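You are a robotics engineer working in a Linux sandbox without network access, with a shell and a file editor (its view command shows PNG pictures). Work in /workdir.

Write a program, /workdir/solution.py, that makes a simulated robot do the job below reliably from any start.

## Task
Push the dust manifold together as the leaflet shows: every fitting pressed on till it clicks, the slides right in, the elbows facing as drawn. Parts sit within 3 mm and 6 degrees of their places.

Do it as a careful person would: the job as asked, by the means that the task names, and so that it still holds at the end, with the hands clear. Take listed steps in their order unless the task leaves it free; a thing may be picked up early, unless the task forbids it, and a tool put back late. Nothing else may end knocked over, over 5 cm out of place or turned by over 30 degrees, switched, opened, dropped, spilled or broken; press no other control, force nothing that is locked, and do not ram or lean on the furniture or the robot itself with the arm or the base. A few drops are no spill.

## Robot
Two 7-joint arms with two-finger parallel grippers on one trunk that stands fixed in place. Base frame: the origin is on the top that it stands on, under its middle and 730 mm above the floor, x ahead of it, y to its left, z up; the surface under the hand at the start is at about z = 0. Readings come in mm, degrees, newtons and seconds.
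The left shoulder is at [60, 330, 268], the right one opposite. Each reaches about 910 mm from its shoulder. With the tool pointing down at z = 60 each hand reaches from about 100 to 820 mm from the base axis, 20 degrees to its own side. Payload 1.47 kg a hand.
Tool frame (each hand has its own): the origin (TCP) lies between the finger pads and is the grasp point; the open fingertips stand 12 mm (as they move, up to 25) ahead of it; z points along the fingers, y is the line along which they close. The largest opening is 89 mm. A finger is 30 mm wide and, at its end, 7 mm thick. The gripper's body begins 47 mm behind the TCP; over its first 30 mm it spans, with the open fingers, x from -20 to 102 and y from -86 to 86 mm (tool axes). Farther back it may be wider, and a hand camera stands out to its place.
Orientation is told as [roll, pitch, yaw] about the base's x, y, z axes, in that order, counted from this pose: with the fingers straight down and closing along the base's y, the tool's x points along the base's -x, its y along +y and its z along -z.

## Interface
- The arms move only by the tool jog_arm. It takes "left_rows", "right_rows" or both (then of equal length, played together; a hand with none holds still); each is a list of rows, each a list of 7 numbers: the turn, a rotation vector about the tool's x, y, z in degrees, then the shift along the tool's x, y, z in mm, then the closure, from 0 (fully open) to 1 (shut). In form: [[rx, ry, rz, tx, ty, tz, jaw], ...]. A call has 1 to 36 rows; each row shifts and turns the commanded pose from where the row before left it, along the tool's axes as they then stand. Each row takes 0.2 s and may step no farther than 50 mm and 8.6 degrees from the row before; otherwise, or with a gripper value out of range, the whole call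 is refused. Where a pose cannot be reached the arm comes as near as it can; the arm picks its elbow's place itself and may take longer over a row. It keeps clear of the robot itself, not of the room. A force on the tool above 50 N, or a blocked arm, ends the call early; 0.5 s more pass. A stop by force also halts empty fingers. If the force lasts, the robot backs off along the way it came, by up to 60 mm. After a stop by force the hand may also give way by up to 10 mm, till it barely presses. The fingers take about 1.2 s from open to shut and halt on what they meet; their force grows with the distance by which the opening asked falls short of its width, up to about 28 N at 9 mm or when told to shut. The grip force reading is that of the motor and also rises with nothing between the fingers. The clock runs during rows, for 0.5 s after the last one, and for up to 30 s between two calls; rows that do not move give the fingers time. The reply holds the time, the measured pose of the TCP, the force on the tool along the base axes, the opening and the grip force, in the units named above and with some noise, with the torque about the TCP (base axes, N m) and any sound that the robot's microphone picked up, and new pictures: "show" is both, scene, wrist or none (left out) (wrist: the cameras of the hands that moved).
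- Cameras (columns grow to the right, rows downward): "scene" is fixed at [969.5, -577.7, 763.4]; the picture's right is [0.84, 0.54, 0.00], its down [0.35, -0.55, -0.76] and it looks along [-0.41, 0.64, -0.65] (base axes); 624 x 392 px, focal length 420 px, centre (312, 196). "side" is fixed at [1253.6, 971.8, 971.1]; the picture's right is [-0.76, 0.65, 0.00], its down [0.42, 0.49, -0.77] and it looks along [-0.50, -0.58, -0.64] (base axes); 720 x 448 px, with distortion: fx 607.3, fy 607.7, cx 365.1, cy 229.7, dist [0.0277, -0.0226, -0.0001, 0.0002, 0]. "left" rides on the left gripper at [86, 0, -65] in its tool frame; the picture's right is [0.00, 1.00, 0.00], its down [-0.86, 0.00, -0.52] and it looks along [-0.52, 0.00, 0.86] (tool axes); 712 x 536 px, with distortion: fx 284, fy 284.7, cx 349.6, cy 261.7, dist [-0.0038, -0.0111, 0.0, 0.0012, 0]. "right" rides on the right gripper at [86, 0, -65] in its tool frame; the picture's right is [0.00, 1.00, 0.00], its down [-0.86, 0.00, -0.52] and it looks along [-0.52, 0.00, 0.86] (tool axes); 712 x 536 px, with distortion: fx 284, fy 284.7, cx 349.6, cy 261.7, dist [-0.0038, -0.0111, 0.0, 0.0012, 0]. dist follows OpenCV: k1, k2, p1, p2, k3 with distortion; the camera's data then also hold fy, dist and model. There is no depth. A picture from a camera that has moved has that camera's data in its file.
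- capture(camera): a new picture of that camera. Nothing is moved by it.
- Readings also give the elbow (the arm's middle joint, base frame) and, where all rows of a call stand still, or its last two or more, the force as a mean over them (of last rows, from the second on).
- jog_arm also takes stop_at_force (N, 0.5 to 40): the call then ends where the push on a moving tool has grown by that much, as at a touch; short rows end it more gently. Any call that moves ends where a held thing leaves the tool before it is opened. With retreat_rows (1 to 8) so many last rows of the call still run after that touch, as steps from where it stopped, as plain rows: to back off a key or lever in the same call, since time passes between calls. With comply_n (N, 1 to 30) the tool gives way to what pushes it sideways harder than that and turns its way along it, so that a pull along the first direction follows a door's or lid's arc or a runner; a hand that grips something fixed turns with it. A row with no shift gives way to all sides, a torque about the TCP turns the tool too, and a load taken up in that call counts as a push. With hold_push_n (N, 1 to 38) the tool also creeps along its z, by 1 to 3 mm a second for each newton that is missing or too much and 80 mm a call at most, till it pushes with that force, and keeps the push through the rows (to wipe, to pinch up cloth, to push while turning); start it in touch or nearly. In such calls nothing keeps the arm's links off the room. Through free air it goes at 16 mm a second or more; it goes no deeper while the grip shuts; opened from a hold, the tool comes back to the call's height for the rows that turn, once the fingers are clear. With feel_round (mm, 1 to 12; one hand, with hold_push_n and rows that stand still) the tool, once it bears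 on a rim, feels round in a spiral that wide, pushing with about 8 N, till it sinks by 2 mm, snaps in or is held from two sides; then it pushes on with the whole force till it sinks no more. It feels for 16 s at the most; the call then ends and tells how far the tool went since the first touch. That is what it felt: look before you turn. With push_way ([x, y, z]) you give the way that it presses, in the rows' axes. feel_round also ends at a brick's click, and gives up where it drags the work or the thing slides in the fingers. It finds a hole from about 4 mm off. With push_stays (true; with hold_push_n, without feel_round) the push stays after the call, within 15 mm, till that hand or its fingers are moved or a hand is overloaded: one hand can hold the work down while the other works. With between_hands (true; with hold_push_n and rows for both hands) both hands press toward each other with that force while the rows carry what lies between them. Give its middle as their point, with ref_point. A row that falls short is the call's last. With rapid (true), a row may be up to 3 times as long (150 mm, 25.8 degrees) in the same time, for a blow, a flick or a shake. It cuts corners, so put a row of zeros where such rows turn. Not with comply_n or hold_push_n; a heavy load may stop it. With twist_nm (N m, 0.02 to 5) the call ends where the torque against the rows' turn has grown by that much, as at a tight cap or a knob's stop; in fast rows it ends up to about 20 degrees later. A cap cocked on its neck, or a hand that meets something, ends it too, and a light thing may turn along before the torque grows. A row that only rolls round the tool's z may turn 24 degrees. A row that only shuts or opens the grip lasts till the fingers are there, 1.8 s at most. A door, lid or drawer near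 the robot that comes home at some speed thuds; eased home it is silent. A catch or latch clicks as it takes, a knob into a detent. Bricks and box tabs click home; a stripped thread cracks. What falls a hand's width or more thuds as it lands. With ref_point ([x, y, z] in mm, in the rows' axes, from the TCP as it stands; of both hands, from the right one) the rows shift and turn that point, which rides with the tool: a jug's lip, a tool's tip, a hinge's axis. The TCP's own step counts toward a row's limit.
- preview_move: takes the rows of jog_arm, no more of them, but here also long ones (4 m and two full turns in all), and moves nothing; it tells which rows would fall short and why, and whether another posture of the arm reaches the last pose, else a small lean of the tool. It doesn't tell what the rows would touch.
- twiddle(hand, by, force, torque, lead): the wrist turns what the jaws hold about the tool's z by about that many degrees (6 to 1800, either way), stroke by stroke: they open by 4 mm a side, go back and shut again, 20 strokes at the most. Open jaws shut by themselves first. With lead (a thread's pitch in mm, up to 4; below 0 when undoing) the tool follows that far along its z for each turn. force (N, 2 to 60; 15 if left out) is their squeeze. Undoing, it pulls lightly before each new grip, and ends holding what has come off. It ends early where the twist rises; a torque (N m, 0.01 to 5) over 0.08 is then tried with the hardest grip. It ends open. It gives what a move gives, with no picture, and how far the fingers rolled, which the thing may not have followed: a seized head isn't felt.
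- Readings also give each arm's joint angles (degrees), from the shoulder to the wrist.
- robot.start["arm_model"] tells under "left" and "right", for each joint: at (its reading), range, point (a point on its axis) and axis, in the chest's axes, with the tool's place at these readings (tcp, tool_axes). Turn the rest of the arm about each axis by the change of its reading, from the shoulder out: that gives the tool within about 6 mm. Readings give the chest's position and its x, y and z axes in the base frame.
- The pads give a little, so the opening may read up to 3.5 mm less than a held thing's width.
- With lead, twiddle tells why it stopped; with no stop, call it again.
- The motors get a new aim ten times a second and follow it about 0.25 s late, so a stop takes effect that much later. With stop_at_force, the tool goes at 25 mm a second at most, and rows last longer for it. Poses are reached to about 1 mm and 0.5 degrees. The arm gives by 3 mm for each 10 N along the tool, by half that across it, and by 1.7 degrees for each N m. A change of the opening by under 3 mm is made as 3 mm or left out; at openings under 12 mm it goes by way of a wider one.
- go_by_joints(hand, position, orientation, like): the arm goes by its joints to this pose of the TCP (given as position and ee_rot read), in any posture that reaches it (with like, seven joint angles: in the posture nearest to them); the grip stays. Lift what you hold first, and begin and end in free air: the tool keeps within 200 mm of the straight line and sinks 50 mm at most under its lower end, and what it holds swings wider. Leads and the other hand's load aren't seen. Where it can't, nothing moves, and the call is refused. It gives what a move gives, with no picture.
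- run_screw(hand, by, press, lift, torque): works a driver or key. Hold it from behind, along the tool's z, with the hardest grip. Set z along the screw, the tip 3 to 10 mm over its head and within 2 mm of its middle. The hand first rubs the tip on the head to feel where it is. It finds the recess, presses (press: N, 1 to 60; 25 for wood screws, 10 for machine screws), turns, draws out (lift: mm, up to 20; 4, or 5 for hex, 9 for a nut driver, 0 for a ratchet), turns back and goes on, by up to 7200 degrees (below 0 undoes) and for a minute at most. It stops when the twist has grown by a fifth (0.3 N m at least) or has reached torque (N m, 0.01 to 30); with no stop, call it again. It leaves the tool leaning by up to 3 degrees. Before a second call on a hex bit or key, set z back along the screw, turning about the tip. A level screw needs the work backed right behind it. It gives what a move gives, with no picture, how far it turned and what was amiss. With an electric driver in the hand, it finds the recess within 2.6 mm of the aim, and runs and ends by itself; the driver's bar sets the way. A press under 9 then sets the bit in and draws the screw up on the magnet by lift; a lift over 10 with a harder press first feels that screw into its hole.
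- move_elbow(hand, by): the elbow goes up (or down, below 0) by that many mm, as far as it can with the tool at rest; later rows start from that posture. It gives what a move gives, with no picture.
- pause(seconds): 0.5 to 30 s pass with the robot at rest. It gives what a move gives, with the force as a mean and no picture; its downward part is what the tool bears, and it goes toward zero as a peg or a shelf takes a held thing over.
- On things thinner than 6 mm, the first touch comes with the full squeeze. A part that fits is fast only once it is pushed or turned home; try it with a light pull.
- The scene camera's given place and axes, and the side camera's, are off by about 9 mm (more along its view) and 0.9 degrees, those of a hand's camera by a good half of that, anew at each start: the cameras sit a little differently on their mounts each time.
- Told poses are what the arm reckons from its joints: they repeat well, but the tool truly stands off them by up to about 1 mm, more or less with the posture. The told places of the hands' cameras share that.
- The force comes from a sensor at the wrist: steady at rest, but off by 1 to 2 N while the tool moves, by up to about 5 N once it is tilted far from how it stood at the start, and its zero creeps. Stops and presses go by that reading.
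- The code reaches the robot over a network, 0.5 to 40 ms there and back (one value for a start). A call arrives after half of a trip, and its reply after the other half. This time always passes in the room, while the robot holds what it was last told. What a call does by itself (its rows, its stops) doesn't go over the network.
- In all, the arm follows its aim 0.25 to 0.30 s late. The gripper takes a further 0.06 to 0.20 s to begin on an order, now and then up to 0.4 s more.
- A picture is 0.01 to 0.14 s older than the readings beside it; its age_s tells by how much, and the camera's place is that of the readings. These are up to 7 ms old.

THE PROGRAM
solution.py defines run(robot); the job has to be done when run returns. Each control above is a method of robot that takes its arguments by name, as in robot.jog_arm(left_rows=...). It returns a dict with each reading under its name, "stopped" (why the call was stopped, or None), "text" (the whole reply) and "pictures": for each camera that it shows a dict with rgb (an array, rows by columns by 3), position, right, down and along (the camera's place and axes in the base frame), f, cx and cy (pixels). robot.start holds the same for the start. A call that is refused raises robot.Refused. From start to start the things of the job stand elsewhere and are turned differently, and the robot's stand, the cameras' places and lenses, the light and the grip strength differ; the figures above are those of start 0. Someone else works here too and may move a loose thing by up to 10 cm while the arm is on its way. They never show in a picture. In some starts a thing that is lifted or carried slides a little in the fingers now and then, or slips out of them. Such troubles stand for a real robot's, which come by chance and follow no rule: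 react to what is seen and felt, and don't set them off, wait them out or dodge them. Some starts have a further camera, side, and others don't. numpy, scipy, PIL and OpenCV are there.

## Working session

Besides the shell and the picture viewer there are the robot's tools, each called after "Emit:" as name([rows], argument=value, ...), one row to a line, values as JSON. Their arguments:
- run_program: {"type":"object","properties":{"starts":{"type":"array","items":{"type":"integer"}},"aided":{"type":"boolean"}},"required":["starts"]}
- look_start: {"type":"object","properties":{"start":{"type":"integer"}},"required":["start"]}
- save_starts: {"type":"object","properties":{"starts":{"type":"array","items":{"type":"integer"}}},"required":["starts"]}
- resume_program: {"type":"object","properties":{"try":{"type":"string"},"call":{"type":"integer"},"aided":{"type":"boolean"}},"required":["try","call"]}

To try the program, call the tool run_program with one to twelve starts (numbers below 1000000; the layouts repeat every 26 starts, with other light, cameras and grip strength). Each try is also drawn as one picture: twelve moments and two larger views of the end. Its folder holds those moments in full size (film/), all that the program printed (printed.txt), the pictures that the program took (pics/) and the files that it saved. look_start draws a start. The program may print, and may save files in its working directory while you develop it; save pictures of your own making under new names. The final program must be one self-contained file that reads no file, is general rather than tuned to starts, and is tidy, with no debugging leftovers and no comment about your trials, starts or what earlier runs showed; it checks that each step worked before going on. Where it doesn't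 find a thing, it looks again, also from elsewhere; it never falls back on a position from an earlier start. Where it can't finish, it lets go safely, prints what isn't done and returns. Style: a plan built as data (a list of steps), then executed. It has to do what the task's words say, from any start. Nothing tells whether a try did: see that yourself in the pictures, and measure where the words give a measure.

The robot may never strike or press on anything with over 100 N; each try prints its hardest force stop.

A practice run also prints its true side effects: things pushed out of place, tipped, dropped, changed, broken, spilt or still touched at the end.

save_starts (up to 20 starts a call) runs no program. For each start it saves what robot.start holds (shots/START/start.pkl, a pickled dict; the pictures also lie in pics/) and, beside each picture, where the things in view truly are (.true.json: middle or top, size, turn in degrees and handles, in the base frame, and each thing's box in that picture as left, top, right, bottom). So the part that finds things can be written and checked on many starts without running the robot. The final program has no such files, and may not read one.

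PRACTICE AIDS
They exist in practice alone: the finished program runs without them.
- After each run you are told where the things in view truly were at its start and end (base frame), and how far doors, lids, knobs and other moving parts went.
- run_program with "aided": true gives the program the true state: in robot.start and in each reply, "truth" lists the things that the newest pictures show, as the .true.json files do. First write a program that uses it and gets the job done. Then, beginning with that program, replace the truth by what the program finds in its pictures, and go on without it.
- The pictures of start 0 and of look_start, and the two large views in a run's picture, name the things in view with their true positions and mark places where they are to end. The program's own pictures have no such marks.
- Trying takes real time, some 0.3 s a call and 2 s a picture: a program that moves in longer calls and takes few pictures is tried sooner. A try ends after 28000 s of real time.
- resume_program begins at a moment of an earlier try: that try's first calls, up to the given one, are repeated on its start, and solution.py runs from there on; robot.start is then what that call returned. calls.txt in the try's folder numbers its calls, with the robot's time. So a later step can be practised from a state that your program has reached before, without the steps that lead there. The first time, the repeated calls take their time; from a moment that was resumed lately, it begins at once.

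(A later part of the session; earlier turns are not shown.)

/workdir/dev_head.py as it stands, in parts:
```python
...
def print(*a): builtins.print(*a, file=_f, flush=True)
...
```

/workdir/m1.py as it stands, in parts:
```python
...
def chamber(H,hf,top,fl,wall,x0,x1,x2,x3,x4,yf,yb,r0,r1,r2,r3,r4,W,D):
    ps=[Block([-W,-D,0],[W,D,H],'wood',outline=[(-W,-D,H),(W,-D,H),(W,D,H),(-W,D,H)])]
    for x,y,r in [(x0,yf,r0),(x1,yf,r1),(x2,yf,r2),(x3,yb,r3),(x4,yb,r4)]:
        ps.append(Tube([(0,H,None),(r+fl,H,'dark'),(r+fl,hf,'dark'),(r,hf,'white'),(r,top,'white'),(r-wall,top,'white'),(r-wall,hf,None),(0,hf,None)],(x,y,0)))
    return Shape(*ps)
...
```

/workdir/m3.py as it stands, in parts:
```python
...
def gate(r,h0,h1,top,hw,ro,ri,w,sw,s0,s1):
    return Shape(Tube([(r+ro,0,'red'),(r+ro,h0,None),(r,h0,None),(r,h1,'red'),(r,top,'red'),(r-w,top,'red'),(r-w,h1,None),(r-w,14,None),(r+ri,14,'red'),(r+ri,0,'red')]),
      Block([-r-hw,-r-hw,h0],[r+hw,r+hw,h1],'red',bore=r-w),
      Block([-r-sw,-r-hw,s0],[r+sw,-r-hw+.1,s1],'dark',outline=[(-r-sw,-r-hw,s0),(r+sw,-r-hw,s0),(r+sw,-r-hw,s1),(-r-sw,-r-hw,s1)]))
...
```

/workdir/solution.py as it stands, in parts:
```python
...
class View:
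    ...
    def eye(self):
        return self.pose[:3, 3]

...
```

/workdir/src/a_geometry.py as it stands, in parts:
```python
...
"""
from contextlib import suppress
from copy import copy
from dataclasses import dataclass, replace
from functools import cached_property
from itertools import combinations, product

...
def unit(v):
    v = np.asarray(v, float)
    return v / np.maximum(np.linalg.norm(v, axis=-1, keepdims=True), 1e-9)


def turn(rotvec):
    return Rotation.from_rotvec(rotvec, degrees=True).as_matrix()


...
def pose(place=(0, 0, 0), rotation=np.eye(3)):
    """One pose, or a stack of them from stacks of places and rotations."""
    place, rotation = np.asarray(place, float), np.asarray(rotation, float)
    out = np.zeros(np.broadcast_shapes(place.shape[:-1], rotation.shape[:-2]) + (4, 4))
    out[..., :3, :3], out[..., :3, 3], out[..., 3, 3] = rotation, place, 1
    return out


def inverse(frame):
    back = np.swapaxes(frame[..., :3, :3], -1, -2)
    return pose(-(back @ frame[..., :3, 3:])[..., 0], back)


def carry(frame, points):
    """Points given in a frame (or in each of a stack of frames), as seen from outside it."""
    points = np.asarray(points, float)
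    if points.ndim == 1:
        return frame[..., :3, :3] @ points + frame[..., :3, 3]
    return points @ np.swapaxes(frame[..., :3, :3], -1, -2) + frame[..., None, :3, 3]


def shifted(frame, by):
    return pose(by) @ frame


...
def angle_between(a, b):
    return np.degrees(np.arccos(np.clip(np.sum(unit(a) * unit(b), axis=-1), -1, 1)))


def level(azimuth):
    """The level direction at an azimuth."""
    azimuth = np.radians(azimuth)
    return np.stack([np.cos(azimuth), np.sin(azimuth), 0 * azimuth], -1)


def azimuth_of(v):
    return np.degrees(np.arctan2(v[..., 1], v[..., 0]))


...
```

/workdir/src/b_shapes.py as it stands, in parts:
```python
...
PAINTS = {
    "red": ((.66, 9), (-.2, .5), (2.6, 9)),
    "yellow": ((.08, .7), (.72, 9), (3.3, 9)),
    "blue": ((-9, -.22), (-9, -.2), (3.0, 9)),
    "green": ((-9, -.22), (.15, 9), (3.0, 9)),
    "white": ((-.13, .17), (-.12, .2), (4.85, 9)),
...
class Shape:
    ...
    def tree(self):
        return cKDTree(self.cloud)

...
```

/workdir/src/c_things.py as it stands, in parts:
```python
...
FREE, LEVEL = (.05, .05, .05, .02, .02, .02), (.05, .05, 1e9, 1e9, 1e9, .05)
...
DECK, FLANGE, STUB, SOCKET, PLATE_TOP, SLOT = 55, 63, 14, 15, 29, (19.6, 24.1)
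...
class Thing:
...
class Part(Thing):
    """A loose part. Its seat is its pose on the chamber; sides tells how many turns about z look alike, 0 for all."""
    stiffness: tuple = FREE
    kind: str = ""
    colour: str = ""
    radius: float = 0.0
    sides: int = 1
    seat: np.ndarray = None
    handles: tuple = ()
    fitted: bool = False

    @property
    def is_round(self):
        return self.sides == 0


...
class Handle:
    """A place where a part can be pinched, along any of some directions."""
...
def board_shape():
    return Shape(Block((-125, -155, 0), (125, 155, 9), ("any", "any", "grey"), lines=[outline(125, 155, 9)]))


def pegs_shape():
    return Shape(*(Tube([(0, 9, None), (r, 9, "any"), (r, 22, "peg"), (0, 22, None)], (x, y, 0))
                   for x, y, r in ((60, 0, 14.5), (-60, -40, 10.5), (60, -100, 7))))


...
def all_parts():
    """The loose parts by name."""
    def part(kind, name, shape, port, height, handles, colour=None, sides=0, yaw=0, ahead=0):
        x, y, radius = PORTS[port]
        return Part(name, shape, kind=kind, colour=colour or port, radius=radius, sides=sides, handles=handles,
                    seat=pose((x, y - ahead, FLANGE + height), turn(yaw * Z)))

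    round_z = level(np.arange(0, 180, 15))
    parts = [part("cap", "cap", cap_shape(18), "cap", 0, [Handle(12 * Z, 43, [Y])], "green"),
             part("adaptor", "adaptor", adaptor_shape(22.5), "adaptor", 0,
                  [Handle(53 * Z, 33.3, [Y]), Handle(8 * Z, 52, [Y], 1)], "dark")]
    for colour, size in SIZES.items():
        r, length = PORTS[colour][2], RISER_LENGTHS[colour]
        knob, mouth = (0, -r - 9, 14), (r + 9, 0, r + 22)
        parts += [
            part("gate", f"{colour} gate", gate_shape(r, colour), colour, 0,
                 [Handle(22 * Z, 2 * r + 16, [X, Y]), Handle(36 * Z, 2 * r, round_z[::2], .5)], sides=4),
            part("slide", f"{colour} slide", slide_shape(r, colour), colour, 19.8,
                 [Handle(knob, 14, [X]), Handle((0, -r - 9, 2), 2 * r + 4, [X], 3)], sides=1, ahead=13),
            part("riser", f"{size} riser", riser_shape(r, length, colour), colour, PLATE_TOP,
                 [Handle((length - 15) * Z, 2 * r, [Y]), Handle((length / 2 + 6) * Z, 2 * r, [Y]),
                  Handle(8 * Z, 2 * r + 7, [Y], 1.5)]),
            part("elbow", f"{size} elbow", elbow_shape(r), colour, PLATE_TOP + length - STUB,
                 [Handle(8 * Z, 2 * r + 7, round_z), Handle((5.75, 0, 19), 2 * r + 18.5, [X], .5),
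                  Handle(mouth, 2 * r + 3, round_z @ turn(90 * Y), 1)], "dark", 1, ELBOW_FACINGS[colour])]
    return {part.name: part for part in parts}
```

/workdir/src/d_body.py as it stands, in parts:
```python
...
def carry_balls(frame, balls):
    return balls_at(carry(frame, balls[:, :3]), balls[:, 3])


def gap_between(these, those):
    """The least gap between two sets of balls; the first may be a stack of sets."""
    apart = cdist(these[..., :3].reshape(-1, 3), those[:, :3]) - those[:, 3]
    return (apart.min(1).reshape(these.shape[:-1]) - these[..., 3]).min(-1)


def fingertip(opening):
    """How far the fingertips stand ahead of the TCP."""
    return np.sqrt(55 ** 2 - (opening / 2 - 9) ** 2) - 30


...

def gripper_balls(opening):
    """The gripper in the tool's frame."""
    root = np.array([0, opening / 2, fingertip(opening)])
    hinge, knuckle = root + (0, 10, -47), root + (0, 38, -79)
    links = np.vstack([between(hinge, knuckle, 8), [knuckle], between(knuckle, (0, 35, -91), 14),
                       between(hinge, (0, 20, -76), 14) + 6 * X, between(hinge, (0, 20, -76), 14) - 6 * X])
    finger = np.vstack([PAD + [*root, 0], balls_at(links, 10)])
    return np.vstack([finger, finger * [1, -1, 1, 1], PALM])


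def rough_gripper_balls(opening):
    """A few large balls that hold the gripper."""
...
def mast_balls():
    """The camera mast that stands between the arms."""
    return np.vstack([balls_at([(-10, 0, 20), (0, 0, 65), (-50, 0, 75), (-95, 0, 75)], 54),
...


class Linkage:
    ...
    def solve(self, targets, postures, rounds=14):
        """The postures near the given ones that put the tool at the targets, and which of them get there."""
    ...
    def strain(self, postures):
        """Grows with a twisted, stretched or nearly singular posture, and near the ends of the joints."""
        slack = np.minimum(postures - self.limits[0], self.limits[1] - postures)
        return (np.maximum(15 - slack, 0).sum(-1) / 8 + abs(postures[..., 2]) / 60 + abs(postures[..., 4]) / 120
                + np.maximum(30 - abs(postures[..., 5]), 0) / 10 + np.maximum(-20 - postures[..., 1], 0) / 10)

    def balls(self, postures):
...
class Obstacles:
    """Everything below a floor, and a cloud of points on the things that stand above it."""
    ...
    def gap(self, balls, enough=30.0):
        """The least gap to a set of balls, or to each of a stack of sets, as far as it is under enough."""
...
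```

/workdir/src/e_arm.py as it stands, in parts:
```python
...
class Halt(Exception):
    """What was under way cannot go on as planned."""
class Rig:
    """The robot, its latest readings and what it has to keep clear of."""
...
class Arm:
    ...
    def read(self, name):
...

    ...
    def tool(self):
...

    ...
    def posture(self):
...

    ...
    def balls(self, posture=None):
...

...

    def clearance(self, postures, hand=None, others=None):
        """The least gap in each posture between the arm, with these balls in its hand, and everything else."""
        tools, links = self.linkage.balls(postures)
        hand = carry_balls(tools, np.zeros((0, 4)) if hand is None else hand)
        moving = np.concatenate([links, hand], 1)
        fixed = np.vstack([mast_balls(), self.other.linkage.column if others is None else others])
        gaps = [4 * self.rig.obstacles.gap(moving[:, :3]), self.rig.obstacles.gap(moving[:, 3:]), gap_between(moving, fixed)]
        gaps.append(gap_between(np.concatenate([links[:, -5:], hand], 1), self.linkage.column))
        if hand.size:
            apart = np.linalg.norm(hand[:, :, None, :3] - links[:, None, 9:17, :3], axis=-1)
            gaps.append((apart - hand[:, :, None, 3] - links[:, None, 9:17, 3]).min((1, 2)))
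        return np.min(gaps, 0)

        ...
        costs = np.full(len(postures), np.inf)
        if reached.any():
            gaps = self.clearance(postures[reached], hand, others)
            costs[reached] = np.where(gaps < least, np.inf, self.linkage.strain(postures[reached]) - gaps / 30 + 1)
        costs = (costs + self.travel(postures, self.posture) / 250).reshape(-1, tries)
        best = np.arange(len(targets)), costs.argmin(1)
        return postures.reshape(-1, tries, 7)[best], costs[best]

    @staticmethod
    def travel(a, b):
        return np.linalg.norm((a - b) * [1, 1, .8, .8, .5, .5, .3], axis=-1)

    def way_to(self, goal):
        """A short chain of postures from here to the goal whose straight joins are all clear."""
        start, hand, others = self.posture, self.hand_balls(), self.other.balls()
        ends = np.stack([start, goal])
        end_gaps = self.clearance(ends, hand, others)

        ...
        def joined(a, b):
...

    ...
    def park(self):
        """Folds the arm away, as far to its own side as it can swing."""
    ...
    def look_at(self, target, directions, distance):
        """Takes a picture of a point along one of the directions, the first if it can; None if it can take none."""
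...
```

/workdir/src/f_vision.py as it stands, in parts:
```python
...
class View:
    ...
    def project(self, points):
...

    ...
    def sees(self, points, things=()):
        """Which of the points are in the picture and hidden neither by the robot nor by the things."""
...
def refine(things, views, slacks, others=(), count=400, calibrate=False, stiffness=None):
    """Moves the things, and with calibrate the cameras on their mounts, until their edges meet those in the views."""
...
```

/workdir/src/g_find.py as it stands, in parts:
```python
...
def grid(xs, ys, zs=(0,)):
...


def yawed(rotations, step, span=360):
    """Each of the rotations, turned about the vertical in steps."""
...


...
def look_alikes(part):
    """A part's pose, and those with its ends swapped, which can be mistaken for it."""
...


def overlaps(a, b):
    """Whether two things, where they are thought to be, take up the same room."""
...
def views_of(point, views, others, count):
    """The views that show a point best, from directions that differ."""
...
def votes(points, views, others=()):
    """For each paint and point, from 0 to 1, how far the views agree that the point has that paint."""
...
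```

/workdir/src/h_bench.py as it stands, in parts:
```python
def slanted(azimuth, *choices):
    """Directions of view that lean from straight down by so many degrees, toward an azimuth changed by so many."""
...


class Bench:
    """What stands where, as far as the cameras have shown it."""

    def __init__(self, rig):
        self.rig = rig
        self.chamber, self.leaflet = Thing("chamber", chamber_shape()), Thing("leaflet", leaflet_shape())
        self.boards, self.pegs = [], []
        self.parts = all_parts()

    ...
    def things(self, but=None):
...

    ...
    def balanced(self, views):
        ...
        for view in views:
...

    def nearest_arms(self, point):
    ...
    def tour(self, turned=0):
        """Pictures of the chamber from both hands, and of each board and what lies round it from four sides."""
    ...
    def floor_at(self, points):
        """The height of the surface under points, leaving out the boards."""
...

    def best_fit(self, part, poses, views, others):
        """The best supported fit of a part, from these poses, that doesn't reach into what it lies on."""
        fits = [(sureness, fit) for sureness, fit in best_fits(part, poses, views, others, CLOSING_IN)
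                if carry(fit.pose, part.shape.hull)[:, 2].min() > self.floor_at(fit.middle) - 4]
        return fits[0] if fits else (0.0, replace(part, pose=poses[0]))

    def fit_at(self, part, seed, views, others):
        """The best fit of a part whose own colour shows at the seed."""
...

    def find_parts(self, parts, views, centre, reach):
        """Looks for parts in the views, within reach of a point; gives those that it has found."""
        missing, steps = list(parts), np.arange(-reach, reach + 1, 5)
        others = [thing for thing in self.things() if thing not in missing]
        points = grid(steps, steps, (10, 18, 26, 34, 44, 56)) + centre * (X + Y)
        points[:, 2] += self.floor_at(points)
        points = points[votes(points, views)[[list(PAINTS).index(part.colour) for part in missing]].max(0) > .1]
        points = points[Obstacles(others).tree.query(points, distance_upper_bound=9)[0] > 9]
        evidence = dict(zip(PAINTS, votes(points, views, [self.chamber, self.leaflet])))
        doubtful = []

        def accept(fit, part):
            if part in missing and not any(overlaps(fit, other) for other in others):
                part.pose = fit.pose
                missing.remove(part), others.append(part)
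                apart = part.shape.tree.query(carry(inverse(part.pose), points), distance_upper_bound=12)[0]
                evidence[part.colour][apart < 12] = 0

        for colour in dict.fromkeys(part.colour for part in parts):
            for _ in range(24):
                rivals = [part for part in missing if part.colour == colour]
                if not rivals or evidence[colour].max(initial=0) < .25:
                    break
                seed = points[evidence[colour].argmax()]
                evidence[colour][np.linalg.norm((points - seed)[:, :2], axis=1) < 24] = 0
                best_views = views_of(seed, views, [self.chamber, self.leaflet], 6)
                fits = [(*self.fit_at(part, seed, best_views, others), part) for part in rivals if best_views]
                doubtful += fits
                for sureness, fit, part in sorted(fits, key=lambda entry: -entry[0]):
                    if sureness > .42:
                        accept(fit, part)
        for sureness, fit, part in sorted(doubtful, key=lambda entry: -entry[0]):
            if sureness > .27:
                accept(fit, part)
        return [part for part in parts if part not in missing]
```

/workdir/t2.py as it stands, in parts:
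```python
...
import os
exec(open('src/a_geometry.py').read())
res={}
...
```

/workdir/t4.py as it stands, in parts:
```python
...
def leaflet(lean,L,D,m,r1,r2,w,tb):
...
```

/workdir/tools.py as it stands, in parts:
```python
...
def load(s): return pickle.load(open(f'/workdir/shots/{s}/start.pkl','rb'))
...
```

```bash
cd /workdir && python3 - <<'E'
p='src/h_bench.py'; s=open(p).read()
a=s.index('    def find_parts(')
s=s[:a]+'''    def find_parts(self, parts, views, centre, reach):
        """Looks for parts in the views, within reach of a point. Each gets its leads, and the best of them as its pose."""
        missing, steps = list(parts), np.arange(-reach, reach + 1, 5)
        others = [thing for thing in self.things() if thing not in missing]
        points = grid(steps, steps, (10, 18, 26, 34, 44, 56)) + centre * (X + Y)
        points[:, 2] += self.floor_at(points)
        points = points[votes(points, views)[[list(PAINTS).index(part.colour) for part in missing]].max(0) > .1]
        points = points[Obstacles(others).tree.query(points, distance_upper_bound=9)[0] > 9]
        evidence, fits = dict(zip(PAINTS, votes(points, views, [self.chamber, self.leaflet]))), []

        def accept(least):
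            for sureness, fit, part in sorted(fits, key=lambda entry: -entry[0]):
                if sureness > least and part in missing and not any(overlaps(fit, other) for other in others):
                    part.pose = fit.pose
                    missing.remove(part), others.append(part)
                    apart = part.shape.tree.query(carry(inverse(part.pose), points), distance_upper_bound=12)[0]
                    evidence[part.colour][apart < 12] = 0

        for colour in dict.fromkeys(part.colour for part in parts):
            for _ in range(30):
                rivals = [part for part in missing if part.colour == colour]
                if not rivals or evidence[colour].max(initial=0) < .25:
                    break
                seed = points[evidence[colour].argmax()]
                evidence[colour][np.linalg.norm((points - seed)[:, :2], axis=1) < 24] = 0
                best_views = views_of(seed, views, [self.chamber, self.leaflet], 6)
                fits += [(*self.fit_at(part, seed, best_views, others), part) for part in rivals if best_views]
                accept(.42)
        accept(.27)
        for sureness, fit, part in sorted(fits, key=lambda entry: -entry[0]):
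            known = [lead.middle for lead in part.leads] + ([] if part in missing else [part.middle])
            if sureness > .2 and all(np.linalg.norm(fit.middle - place) > 60 for place in known):
                part.leads.append(fit)
        return [part for part in parts if part not in missing]

    def look_closely(self, point, azimuths, lean=35):
        """Pictures of a point from near by, toward each azimuth, by whichever arm gets there."""
        leans = [(lean, 0), (lean, 25), (lean, -25), (lean - 12, 0), (lean, 55), (lean, -55), (12, 0)]
        self.rig.obstacles, views = self.obstacles(), []
        for arm in self.nearest_arms(point):
            arm.other.park()
            for azimuth in azimuths[len(views):]:
                views += self.balanced([arm.look_at(point, slanted(azimuth, *leans), 195)
                                        or arm.look_at(point, slanted(azimuth, *leans, (50, 110), (50, -110)), 300)])
            if views:
                break
        return views

    def confirm(self, part):
        """Takes a close look where a part is thought to be; tells whether it is there, and corrects its pose."""
        ahead = azimuth_of(part.middle - self.nearest_arms(part.middle)[0].linkage.shoulder)
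        views = self.look_closely(part.middle, [ahead - 55, ahead + 55])
        sureness, fit = self.best_fit(part, look_alikes(part), views, self.things(part)) if views else (0.0, part)
        if sureness < SURE and views:
            views += self.look_closely(part.middle, [ahead + 180])
            if self.find_parts([part], views, part.middle, 150):
                sureness, fit = self.best_fit(part, look_alikes(part), views, self.things(part))
        if sureness < FAIRLY_SURE or any(overlaps(fit, other) for other in self.things(part) if other.stiffness is LEVEL):
            return False
        part.pose = fit.pose
        self.follow_neighbours(part, views)
        return part.kind != "gate" or self.find_slot(part, views)

    def follow_neighbours(self, part, views):
        """Corrects the poses of the loose parts round one, which may have been nudged or moved."""
        astray = []
        for other in self.loose:
            if other is not part and np.linalg.norm(other.middle - part.middle) < 140:
                seen = views_of(other.middle, views, [self.chamber, self.leaflet], 3)
                if len(seen) > 1:
                    sureness, fit = self.best_fit(other, [other.pose], seen, self.things(other))
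                    if sureness > FAIRLY_SURE:
                        other.pose = fit.pose
                    else:
                        astray.append(other)
        if astray:
            self.find_parts(astray, views, part.middle, 220)

    def find_slot(self, gate, views):
        """Turns a gate's pose so that its slot is on the right side; tells whether the slot could be made out."""
        sides = [gate.pose @ pose(rotation=turn(90 * quarter * Z)) for quarter in range(4)]
        unvisited = [side for side in sides if abs(side[2, 1]) < .7]
        while True:
            shades = np.array([slot_shade(replace(gate, pose=side), views, self.things(gate)) for side in sides])
            plain = shades < PLAIN
            if np.nanmax(shades, initial=0) > SHADED or plain.sum() == 3:
                gate.pose = sides[np.nanargmax(shades) if np.nanmax(shades) > SHADED else plain.argmin()]
                return True
            unvisited = [side for side in unvisited if not any(side is other for other in compress(sides, plain))]
            if not unvisited:
                return False
            views = views + self.look_closely(gate.middle, [azimuth_of(unvisited.pop()[:3, 1])], 50)
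            refine([gate := replace(gate)], views, (1, .7), self.things())

    def locate(self, part):
        """Makes sure of a part's pose; where it isn't as thought, follows other leads and then searches the bench anew."""
        for search in range(3):
            if search:
                self.rig.obstacles, part.leads = Obstacles(self.things(), floor=60), []
                self.find_parts([part], self.tour(turned=45 * search), self.chamber.middle, 800)
            for _ in range(4):
                if part.pose is not None and self.confirm(part):
                    return
                part.pose = part.leads.pop(0).pose if part.leads else None
        raise Halt(f"the {part.name} is nowhere to be seen")
'''
s=s.replace("            refine([gate := replace(gate)], views, (1, .7), self.things())\n","")
s=s.replace("class Bench:",'''SURE, FAIRLY_SURE = .42, .33
PLAIN, SHADED = .08, .2


class Bench:''')
open(p,'w').write(s)
p='src/a_geometry.py'; s=open(p).read()
s=s.replace("import combinations, product","import combinations, compress, product").replace("import dataclass, replace","import dataclass, field, replace")
open(p,'w').write(s)
p='src/c_things.py'; s=open(p).read()
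s=s.replace("    handles: tuple = ()\n","    handles: tuple = ()\n    leads: list = field(default_factory=list)\n")
open(p,'w').write(s)
E
cat >> src/g_find.py <<'E'


def slot_shade(gate, views, others):
    """How much darker a gate is where its slot should be than above and below; nan where no view shows that side well."""
    face = carry(gate.pose, grid(np.linspace(-.8, .8, 9) * gate.radius, [-gate.radius - 8], (17, np.mean(SLOT), 26.7)))
    shades, weights = [], []
    for view in views:
        pixels = view.project(face).reshape(-1, 3, 2).astype(np.float32)
        seen = view.sees(face, others).reshape(-1, 3).all(1)
        along, up = unit(pixels[-1, 1] - pixels[0, 1]), pixels[4, 2] - pixels[4, 0]
        height = abs(along[0] * up[1] - along[1] * up[0]) / 2
        if seen.sum() > 3 and height > 2.2 and angle_between(view.eye - gate.middle, -gate.pose[:3, 1]) < 72:
            light = np.log(cv2.remap(view.image, pixels, None, cv2.INTER_LINEAR).max(2) + .02)[seen]
            shades.append(2 * np.median(light[:, ::2].min(1) - light[:, 1]))
            weights.append(seen.sum() * height ** 2)
    return np.average(shades, weights=weights) if shades else np.nan
E
cat > src/i_plan.py <<'E'


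# ---------------------------------------------------------------- choosing grips

PLAY, STAND_OFF, LIFT = 11.0, 65.0, 70.0


def hand_gaps(obstacles, tools, openings):
    """The gap between the gripper and the obstacles, for each pose of the tool and opening."""
    gaps = np.zeros(len(tools))
    for opening in np.unique(openings):
        which = openings == opening
        gaps[which] = obstacles.gap(carry_balls(tools[which], gripper_balls(opening)), enough=7)
    return gaps


def backed(tools, by):
    return tools @ pose(-by * Z)


class Grips:
    """The ways to hold a part: poses of the tool in the part's frame, with their widths and costs."""
    OFFSETS = [(13, 0, 0), (8, 0, .1), (3, 0, .9), (9, 6, .4), (9, -6, .4), (4, 7, 1.1), (4, -7, 1.1), (9, 11, 1), (9, -11, 1)]

    def __init__(self, part):
        tools, widths, costs = [], [], []
        for handle in part.handles:
            for across in np.array(handle.directions):
                first = unit(np.cross(across, np.cross(across, Z + 1e-3 * X)))
                ways = turn(np.arange(0, 360, 15)[:, None] * across) @ first
                ways = ways[ways[:, 0] > -.01] if part.is_round else ways
                for sign, (depth, aside, cost) in product((1, -1), self.OFFSETS):
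                    rotations = np.stack([np.cross(sign * across, ways), np.tile(sign * across, (len(ways), 1)), ways], -1)
                    tools.append(pose(handle.centre, rotations) @ pose((aside, 0, depth - fingertip(handle.width))))
                    widths += [handle.width] * len(ways)
                    costs += [handle.cost + cost] * len(ways)
        self.tools, self.widths, self.costs = np.vstack(tools), np.array(widths), np.array(costs)
        self.body, self.checked = Obstacles([replace(part, pose=np.eye(4))], floor=-1e3), np.zeros(len(costs), bool)

    def sound(self, which):
        """Which of these grips leave the fingers clear of the rest of the part, shut and on their way."""
        new = np.unique(which[~self.checked[which]])
        self.checked[new] = True
        for back, wider, least in ((0, 2.6, 0), (0, PLAY, 1), (22, PLAY, 1), (44, PLAY, 1)):
            clear = hand_gaps(self.body, backed(self.tools[new], back), self.widths[new] + wider) > least
            self.costs[new[~clear]], new = np.inf, new[clear]
        return self.costs[which] < np.inf

    def shun(self, index):
        """Makes a grip that has failed, and those like it, less likely to be chosen."""
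        alike = np.einsum("nij,ij->n", abs(self.tools[:, :3, :3]), abs(self.tools[index, :3, :3])) > 2.8
        self.costs[alike & (self.widths == self.widths[index])] += 1.5


@dataclass
class Hold:
    """One arm holding a part at one pose. The empty hand comes or goes backed off, the full one along the route."""
    arm: Arm
    grip: int
    at: np.ndarray
    tool: np.ndarray
    route: np.ndarray
    empty_posture: np.ndarray
    full_posture: np.ndarray
    cost: float


class Planner:
    """Works out how a part gets from where it lies to its seat."""

    def __init__(self, bench, part):
        self.bench, self.part, self.grips = bench, part, Grips(part)

    def spins(self, frame):
        """The poses that count as the same; for a round part, one of them has its y level."""
        if not self.part.is_round:
            return frame[None]
        up = frame[2, :3] + 1e-6 * X
        return frame @ pose(rotation=turn((azimuth_of(up) + np.arange(0, 360, 15))[:, None] * Z))

    def reachable(self, tools, route):
        """For each arm, the postures for the empty and the full hand and their cost, infinite where out of reach."""
        for arm in self.bench.rig.arms:
            wrists = np.linalg.norm(tools[:, :3, 3] - 247 * tools[:, :3, 2] - arm.linkage.shoulder, axis=1)
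            which, costs = np.flatnonzero(wrists < 740), np.full(len(tools), np.inf)
            postures = np.zeros((2, len(tools), 7))
            if len(which):
                hand = rough_gripper_balls(45)
                there, costs[which] = arm.postures_for(tools[which], hand, least=6, tries=4, touching=True)
                for i, ends in enumerate((backed(tools[which], STAND_OFF), shifted(tools[which], route[-1]))):
                    postures[i, which], reached = arm.linkage.solve(ends, there, 8)
                    reached &= abs(postures[i, which] - there).max(1) < 40
                    reached &= arm.clearance(postures[i, which], hand, touching=True) > 6
                    costs[which] += np.where(reached, arm.linkage.strain(postures[i, which]) / 2, np.inf)
            yield arm, postures, costs

    def holds(self, poses, route, lean, grips=None, most=1200):
        """The best hold for each arm and grip, over some poses of the part, with the tool at most so far from upright."""
        grips = np.arange(len(self.grips.tools)) if grips is None else np.array(sorted(set(grips)), int)
        at, grip = (index.ravel() for index in np.meshgrid(np.arange(len(poses)), grips))
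        tools = poses[at] @ self.grips.tools[grip]
        leans = angle_between(tools[:, :3, 2], -Z)
        costs = np.where(leans < lean, self.grips.costs[grip] / 2 + 2.5 * (leans / lean) ** 2, np.inf)
        order = np.argsort(costs + np.random.default_rng(0).uniform(0, 1.5, len(costs)))[:np.isfinite(costs).sum()]
        obstacles, best, kept = self.bench.rig.obstacles, {}, 0
        for start in range(0, len(order), 600):
            batch = order[start:start + 600]
            batch = batch[self.grips.sound(grip[batch])]
            gaps = np.full(len(batch), np.inf)
            stations = [(0, 0 * Z, PLAY), (0, 0 * Z, 2), (30, 0 * Z, PLAY), (STAND_OFF, 0 * Z, PLAY)]
            for back, shift, wider in stations + [(0, shift, 2) for shift in route]:
                placed = shifted(backed(tools[batch], back), shift)
                gaps = np.minimum(gaps, hand_gaps(obstacles, placed, self.grips.widths[grip[batch]] + wider))
                batch, gaps = batch[gaps > .7], gaps[gaps > .7]
            for arm, postures, strains in self.reachable(tools[batch], route):
                totals = costs[batch] + strains / 2 + 3 * (1 - gaps / 7) ** 2
                for i, empty, full, total in zip(batch, *postures, totals):
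                    if total < getattr(best.get((arm, grip[i])), "cost", np.inf):
                        best[arm, grip[i]] = Hold(arm, grip[i], poses[at[i]], tools[i], route, empty, full, total)
            kept += len(batch)
            if kept > most and best:
                break
        return sorted(best.values(), key=lambda hold: hold.cost)

    def on_bench(self, poses, grips=None):
        return self.holds(poses, np.array([.5, 1])[:, None] * LIFT * Z, 65, grips)

    def on_seat(self, grips=None):
        seat = self.bench.chamber.pose @ self.part.seat
        route = np.array([.3, .6, 1])[:, None] * LIFT * Z
        if self.part.kind == "slide":
            out = -(2 * self.part.radius + 17) * seat[:3, 1]
            route = np.array([out / 2, out, out + 45 * Z])
        return self.holds(self.spins(seat), route, 100, grips)

    @staticmethod
    def pairs(firsts, seconds):
        """The moves that join two lists of holds with one arm and one grip, the cheapest first."""
        seconds = {(hold.arm, hold.grip): hold for hold in reversed(seconds)}
        pairs = [(hold, seconds[hold.arm, hold.grip]) for hold in firsts if (hold.arm, hold.grip) in seconds]
        return sorted(pairs, key=lambda pair: pair[0].cost + pair[1].cost)

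    def direct(self):
        self.bench.rig.obstacles = self.bench.obstacles(but=self.part)
        picks = self.on_bench(self.spins(self.part.pose))
        return picks, self.pairs(picks, self.on_seat([hold.grip for hold in picks]))
E
python3 - <<'E'
p='/workdir/src/e_arm.py'; s=open(p).read()
a=s.index('    def clearance('); b=s.index('    @staticmethod\n    def travel')
s=s[:a]+'''    def clearance(self, postures, hand, others=None, touching=False):
        """The least gap in each posture between the arm, with these balls as its hand, and everything else.

        With touching, the hand need only keep clear of the robot.
        """
        tools, links = self.linkage.balls(postures)
        hand = carry_balls(tools, hand)
        moving = np.concatenate([links, hand], 1)
        fixed = np.vstack([mast_balls(), self.other.linkage.column if others is None else others])
        apart = np.linalg.norm(hand[:, :, None, :3] - links[:, None, 9:17, :3], axis=-1)
        return np.min([4 * self.rig.obstacles.gap(links[:, :3]), self.rig.obstacles.gap((links if touching else moving)[:, 3:]),
                       gap_between(moving, fixed), gap_between(np.concatenate([links[:, -5:], hand], 1), self.linkage.column),
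                       (apart - hand[:, :, None, 3] - links[:, None, 9:17, 3]).min((1, 2))], 0)

    def postures_for(self, targets, hand, others=None, least=4.0, tries=6, touching=False):
        """For each target the least strained clear posture and its cost, which is infinite if there is none."""
        guesses = self.linkage.guesses(targets, tries)
        guesses[:, 0, :6] = self.posture[:6]
        postures, reached = self.linkage.solve(np.repeat(targets, tries, 0), guesses.reshape(-1, 7))
        costs = np.full(len(postures), np.inf)
        if reached.any():
            gaps = self.clearance(postures[reached], hand, others, touching)
            costs[reached] = np.where(gaps < least, np.inf, self.linkage.strain(postures[reached]) - gaps / 30 + 1)
        costs = (costs + self.travel(postures, self.posture) / 250).reshape(-1, tries)
        best = np.arange(len(targets)), costs.argmin(1)
        return postures.reshape(-1, tries, 7)[best], costs[best]

'''+s[b:]
open(p,'w').write(s)
E
cat > t13.py <<'E'
from dev import *
import sys
ORDER=['adaptor','cap']+[c+' '+k for k in('gate','slide') for c in('blue','yellow','red')]+[c+' '+k for k in('riser','elbow') for c in('small','medium','large')]
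class R0: pass
def world(s):
    P,B,S=pickle.load(open(f'world/{s}.pkl','rb')); r=R0(); r.start=S; rig=Rig(r); b=Bench(rig)
    b.chamber.pose=P['chamber']; b.leaflet.pose=P['leaflet']; b.pegs=[Thing('pegs',pegs_shape(),P['pegs'])]; b.boards=[Thing('board',board_shape(),x) for x in B]
    for p in b.parts.values(): p.pose=P[p.name]
    return b
def desc(h): return '%s g%d w%.0f lean %.0f c%.1f'%(h.arm.side[0],h.grip,0,angle_between(h.tool[:3,2],-Z),h.cost)
if __name__=='__main__':
  for s in sys.argv[2:][int(sys.argv[1])::2]:
    b=world(s); out=[]
    for n in ORDER:
        p=b.parts[n]; t=time.time()
        if p.pose is not None:
            pl=Planner(b,p); picks,pairs=pl.direct()
            print(s,n,'tilt %.0f'%angle_between(p.pose[:3,2],Z),len(picks),len(pairs),*(('w%.0f'%pl.grips.widths[pairs[0][0].grip],desc(pairs[0][0]),desc(pairs[0][1])) if pairs else ()),'%.0fs'%(time.time()-t),flush=True)
        p.fitted=True; b.chamber.shape=b.chamber.shape.joined(p.shape,p.seat)
E
export OMP_NUM_THREADS=1 OPENBLAS_NUM_THREADS=1; python3 t13.py 0 17 24 > o0 & python3 t13.py 1 17 24 > o1; wait; paste -d'|' o0 o1
```

```text
17 adaptor tilt 100 238 37 w33 l g138 w0 lean 25 c1.3 l g138 w0 lean 75 c2.3 1s|24 adaptor tilt 106 114 12 w33 r g49 w0 lean 62 c4.9 r g49 w0 lean 45 c1.1 1s
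17 cap tilt 2 70 70 w43 l g38 w0 lean 13 c1.1 l g38 w0 lean 15 c1.3 2s|24 cap tilt 1 58 58 w43 r g90 w0 lean 14 c1.0 r g90 w0 lean 15 c1.4 2s
17 blue gate tilt 2 254 215 w41 r g695 w0 lean 15 c1.0 r g695 w0 lean 15 c0.5 1s|24 blue gate tilt 1 224 193 w41 r g648 w0 lean 1 c0.4 r g648 w0 lean 0 c0.7 1s
17 yellow gate tilt 1 378 364 w48 r g479 w0 lean 15 c0.3 r g479 w0 lean 15 c0.5 1s|24 yellow gate tilt 1 315 292 w48 r g648 w0 lean 1 c0.3 r g648 w0 lean 0 c0.4 1s
17 red gate tilt 1 338 268 w56 r g0 w0 lean 1 c1.7 r g0 w0 lean 0 c0.1 1s|24 red gate tilt 6 264 223 w56 r g672 w0 lean 6 c0.4 r g672 w0 lean 0 c0.9 1s
17 blue slide tilt 1 21 14 w14 r g144 w0 lean 1 c0.8 r g144 w0 lean 0 c0.9 0s|24 blue slide tilt 1 20 8 w14 r g336 w0 lean 1 c1.9 r g336 w0 lean 0 c1.1 0s
17 yellow slide tilt 1 30 20 w14 r g144 w0 lean 1 c1.0 r g144 w0 lean 0 c0.8 0s|24 yellow slide tilt 1 0 0 0s
17 red slide tilt 1 26 12 w14 r g336 w0 lean 1 c0.7 r g336 w0 lean 0 c0.8 0s|24 red slide tilt 0 15 9 w14 r g336 w0 lean 0 c1.1 r g336 w0 lean 0 c1.0 0s
17 small riser tilt 95 264 42 w25 r g74 w0 lean 35 c2.0 r g74 w0 lean 60 c2.2 1s|24 small riser tilt 81 62 60 w25 r g152 w0 lean 21 c1.7 r g152 w0 lean 60 c2.0 1s
17 medium riser tilt 94 408 43 w32 l g372 w0 lean 19 c0.8 l g372 w0 lean 75 c2.2 2s|24 medium riser tilt 94 389 104 w32 l g412 w0 lean 34 c1.4 l g412 w0 lean 60 c2.0 2s
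17 large riser tilt 93 326 54 w40 r g255 w0 lean 18 c0.7 r g255 w0 lean 75 c2.2 2s|24 large riser tilt 94 360 85 w40 r g23 w0 lean 51 c3.1 r g23 w0 lean 45 c1.2 2s
17 small elbow tilt 105 73 1 w28 l g5953 w0 lean 59 c4.5 l g5953 w0 lean 90 c6.5 1s|24 small elbow tilt 104 44 0 1s
17 medium elbow tilt 133 1179 0 2s|24 medium elbow tilt 103 205 0 1s
17 large elbow tilt 122 626 0 1s|24 large elbow tilt 109 364 0 1s
```

```bash
cd /workdir && python3 - <<'E'
p='src/c_things.py'; s=open(p).read()
s=s.replace("[Handle(knob, 14, [X]), Handle(","[Handle(knob, 14, [X]), Handle(knob, 15.5, [Y], .3), Handle(")
open(p,'w').write(s)
p='src/d_body.py'; s=open(p).read()
s=s.replace("+ np.maximum(-20 - postures[..., 1], 0) / 10)","+ np.maximum(-20 - postures[..., 1], 0) / 10\n                + np.maximum(55 - postures[..., 3], 0) / 12)")
open(p,'w').write(s)
p='src/h_bench.py'; s=open(p).read()
s=s.replace('''    def best_fit(self''','''    def free_spots(self, part):
        """Level places on the bench or a board where a part can be stood, and how much room there is round each."""
        feet = np.vstack([np.zeros(3)] + [arm.linkage.shoulder * (X + Y) for arm in self.rig.arms])
        standing = np.vstack([feet] + [carry(thing.pose, thing.shape.hull) for thing in (self.chamber, *self.boards)])
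        borders = ConvexHull(standing[:, :2]).equations
        spots = grid(np.arange(0, 900, 15), np.arange(-800, 800, 15))
        spots = spots[(spots[:, :2] @ borders[:, :2].T + borders[:, 2]).max(1) < -65]
        taken = np.vstack([carry(thing.pose, thing.shape.cloud[::5]) for thing in self.things(but=part)])
        room = np.minimum(cKDTree(taken[:, :2]).query(spots[:, :2])[0], cdist(spots, feet).min(1) - 110)
        reach = np.linalg.norm(part.shape.hull[:, :2], axis=1).max()
        for board in self.boards:
            beyond = (abs(carry(inverse(board.pose), spots)[:, :2]) - board.shape.high[:2]).max(1)
            spots[beyond < 0, 2], room[abs(beyond) < reach + 4] = board.shape.high[2], 0
        return spots[room > reach + 18], room[room > reach + 18] - reach

    def best_fit(self''')
open(p,'w').write(s)
p='src/i_plan.py'; s=open(p).read()
s=s[:s.index('    @staticmethod\n    def pairs')]+'''    def carries(self, picks, ends):
        """The cheapest move in which one hand takes the part all the way, as a list of none or one."""
        ends = {(hold.arm, hold.grip): hold for hold in ends}
        moves = [Move([hold, ends[hold.arm, hold.grip]]) for hold in picks if (hold.arm, hold.grip) in ends]
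        return cheapest(moves)

    def varied(self, holds, count):
        """The best holds, with no more than two of any one orientation of the grip."""
        kept, seen = [], Counter()
        for hold in holds:
            key = hold.arm, self.grips.widths[hold.grip], tuple(np.round(self.grips.tools[hold.grip, :3, 1:3].ravel() * 2.5))
            seen[key] += 1
            if seen[key] <= 2:
                kept.append(hold)
        return kept[:count]

    def gaps_between_hands(self, given, taken, spin):
        """For one grip and each of several others, how near the two grippers come as the part changes hands."""
        tools, widths = inverse(self.grips.tools[given]) @ spin @ self.grips.tools[taken], self.grips.widths[taken]
        gaps, width = np.full(len(taken), np.inf), self.grips.widths[given]
        stations = [(0, 2, 0, 2), (0, 2, 0, PLAY), (0, PLAY, 0, 2)]
        stations += [station for back in (20, 45) for station in ((0, 2, back, PLAY), (back, PLAY, 0, 2))]
        for giver_back, giver_wider, taker_back, taker_wider in stations:
            giver = gripper_balls(width + giver_wider) - [0, 0, giver_back, 0]
            for i in np.flatnonzero(gaps > 2):
                taker = carry_balls(backed(tools[i], taker_back), gripper_balls(widths[i] + taker_wider))
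                gaps[i] = min(gaps[i], gap_between(taker, giver))
        return gaps

    def meeting(self, pick, end, spin):
        """The giver's and the taker's hold where they can meet, low over the bench; None if there is no such place."""
        grips = self.grips.tools[pick.grip], spin @ self.grips.tools[end.grip]
        things = [thing.middle for thing in (self.bench.chamber, *self.bench.boards)]
        spots = np.array([(a + b) / 2 * (X + Y) + height * Z for a, b in combinations_with_replacement(things, 2)
                          for height in (130, 200, 280)])
        chance = np.random.default_rng(0)
        poses = pose(chance.choice(spots, 12000), Rotation.random(12000, chance).as_matrix()) @ pose(-self.part.shape.middle)
        costs = poses[:, 2, 3] / 150
        for hold, grip in zip((pick, end), grips):
            tools = poses @ grip
            wrists = tools[:, :3, 3] - 247 * tools[:, :3, 2] - hold.arm.linkage.shoulder
            costs += (angle_between(tools[:, :3, 2], -Z) / 75) ** 4 + np.maximum(abs(np.linalg.norm(wrists, axis=1) - 480) - 120, 0) / 60
            costs += angle_between(tools[:, :3, 2] - Z / 2, wrists * (X + Y) - 400 * Z) / 70
        order = np.argsort(costs)[:120]
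        poses, costs, holds = poses[order], costs[order] / 2, []
        for hold, grip in zip((pick, end), grips):
            tools, hand = poses @ grip, rough_gripper_balls(self.grips.widths[hold.grip] + PLAY)
            there, strains = hold.arm.postures_for(tools, hand, least=15, tries=4)
            away, reached = hold.arm.linkage.solve(backed(tools, STAND_OFF), there, 8)
            costs += np.where(reached & (hold.arm.clearance(away, hand) > 15), strains / 2, np.inf)
            holds.append([Hold(hold.arm, hold.grip, tool @ inverse(self.grips.tools[hold.grip]), tool, None, *postures, 0)
                          for tool, *postures in zip(tools, away, there)])
        for i in np.argsort(costs)[:np.isfinite(costs).sum()]:
            giver, taker = holds[0][i], holds[1][i]
            gaps = [gap_between(a.arm.linkage.balls(posture)[1], b.arm.balls(b.full_posture))
                    for a, b in ((giver, taker), (taker, giver)) for posture in (a.full_posture, a.empty_posture)]
            if min(gaps) > 20:
                return replace(giver, cost=costs[i] / 2), taker
        return None

    def handovers(self, picks, ends):
        """The cheapest move in which the part changes hands in the air, as a list of none or one."""
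        pairs = []
        spins = pose(rotation=turn(np.arange(0, 360 if self.part.is_round else 1, 90)[:, None] * Z))
        for arm in self.bench.rig.arms:
            takers = self.varied([hold for hold in ends if hold.arm is not arm], 60 // len(spins))
            for pick, spin in product(self.varied([hold for hold in picks if hold.arm is arm], 70 // len(spins)), spins):
                gaps = self.gaps_between_hands(pick.grip, [hold.grip for hold in takers], spin)
                pairs += [(pick.cost + end.cost + max(7 - gap, 0) / 2, pick, end, spin) for end, gap in zip(takers, gaps) if gap > 2]
        moves, tried = [], Counter()
        for cost, pick, end, spin in sorted(pairs, key=lambda pair: pair[0]):
            tried.update([id(pick), id(end)])
            if max(tried[id(pick)], tried[id(end)]) <= 2 and len(moves) < 3 and tried["meetings"] < 14:
                tried["meetings"] += 1
                if met := self.meeting(pick, end, spin):
                    moves.append(Move([pick, *met, end], cost - pick.cost - end.cost + 1))
        return cheapest(moves)

    def stands(self, near):
        """For a few free spots near the given points, the poses in which the part stands upright there."""
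        spots, room = self.bench.free_spots(self.part)
        costs = np.maximum(cdist(spots, near), 420).max(1) / 70 - np.minimum(room, 75) / 25
        for _ in range(min(5, len(spots))):
            spot = spots[costs.argmin()]
            costs += np.maximum(90 - np.linalg.norm(spots - spot, axis=1), 0)
            yield pose(spot, yawed([np.eye(3)], 30))

    def relays(self, picks, seats, way):
        """The cheapest move that stands the part where one hand can take it on to its seat, as a list of none or one."""
        takers = [seats[0].arm] + ([picks[0].arm] if way == self.carries else self.bench.rig.arms)
        for poses in self.stands([arm.linkage.shoulder for arm in takers]):
            stood = self.on_bench(poses, [hold.grip for hold in picks] if way == self.carries else None)
            for move in way(picks, stood):
                onward = self.carries(self.on_bench(self.spins(move.holds[-1].at), [hold.grip for hold in seats]), seats)
                if onward:
                    return [replace(move, extra=move.extra + onward[0].cost + 1, seats=False)]
        return []

    def picks(self):
        self.bench.rig.obstacles = self.bench.obstacles(but=self.part)
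        return self.on_bench(self.spins(self.part.pose))

    def next_move(self):
        """The best move of the part toward its seat, or None."""
        picks = self.picks()
        moves = self.carries(picks, self.on_seat([hold.grip for hold in picks]))
        seats = self.on_seat() if picks and not (moves and moves[0].cost < 6) else []
        for search, worth in ((lambda: self.relays(picks, seats, self.carries), 6), (lambda: self.handovers(picks, seats), 7),
                              (lambda: self.relays(picks, seats, self.handovers), 13)):
            if seats and not (moves and moves[0].cost < worth):
                moves = cheapest(moves + search())
        return moves[0] if moves else None
'''
s=s.replace('''class Planner:''','''@dataclass
class Move:
    """The holds through which a part goes: picked up, perhaps given and taken, and then seated or stood on the bench."""
    holds: list
    extra: float = 0.0
    seats: bool = True

    @property
    def cost(self):
        return self.extra + sum(hold.cost for hold in self.holds)


def cheapest(moves):
    return sorted(moves, key=lambda move: move.cost)[:1]


class Planner:''')
open(p,'w').write(s)
p='src/a_geometry.py'; s=open(p).read()
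s=s.replace("import combinations, compress,","import combinations, combinations_with_replacement, compress,").replace("from contextlib","from collections import Counter\nfrom contextlib").replace("import cached_property","import cache, cached_property")
open(p,'w').write(s)
p='src/d_body.py'; s=open(p).read()
s=s.replace("def gripper_balls(opening):","@cache\ndef gripper_balls(opening):")
open(p,'w').write(s)
s=open('t13.py').read()
a=s.index("            pl=Planner"); b=s.index("        p.fitted")
s=s[:a]+'''            pl=Planner(b,p); m=pl.next_move()
            txt=('%.1f '%m.cost+('' if m.seats else 'REST ')+' '.join('%s%.0f/%.0f'%(h.arm.side[0],pl.grips.widths[h.grip],angle_between(h.tool[:3,2],-Z)) for h in m.holds)+(' z%.0f'%m.holds[1].at[2,3] if len(m.holds)>2 else '')) if m else 'NONE picks %d'%len(pl.picks())
            if not m or m.cost>5 or not m.seats: out.append('%s t%.0f %s %.0fs'%(n,angle_between(p.pose[:3,2],Z),txt,time.time()-t))
'''+s[b:]+"    print(s,'\\n   '.join(out),flush=True)\n"
open('t13.py','w').write(s)
E
export OMP_NUM_THREADS=1 OPENBLAS_NUM_THREADS=1; python3 t13.py 0 17 24 9 23 > o0 & python3 t13.py 1 17 24 9 23 > o1; wait; cat o0 o1
```

```text
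17 
9 adaptor t141 NONE picks 0 1s
   small elbow t107 6.3 l32/24 l32/32 r28/62 r28/15 z189 3s
24 adaptor t106 6.0 r33/62 r33/45 1s
   yellow slide t1 NONE picks 0 0s
23 medium riser t94 5.2 l32/15 l32/90 1s
   small elbow t105 6.1 l32/30 l32/75 2s
```

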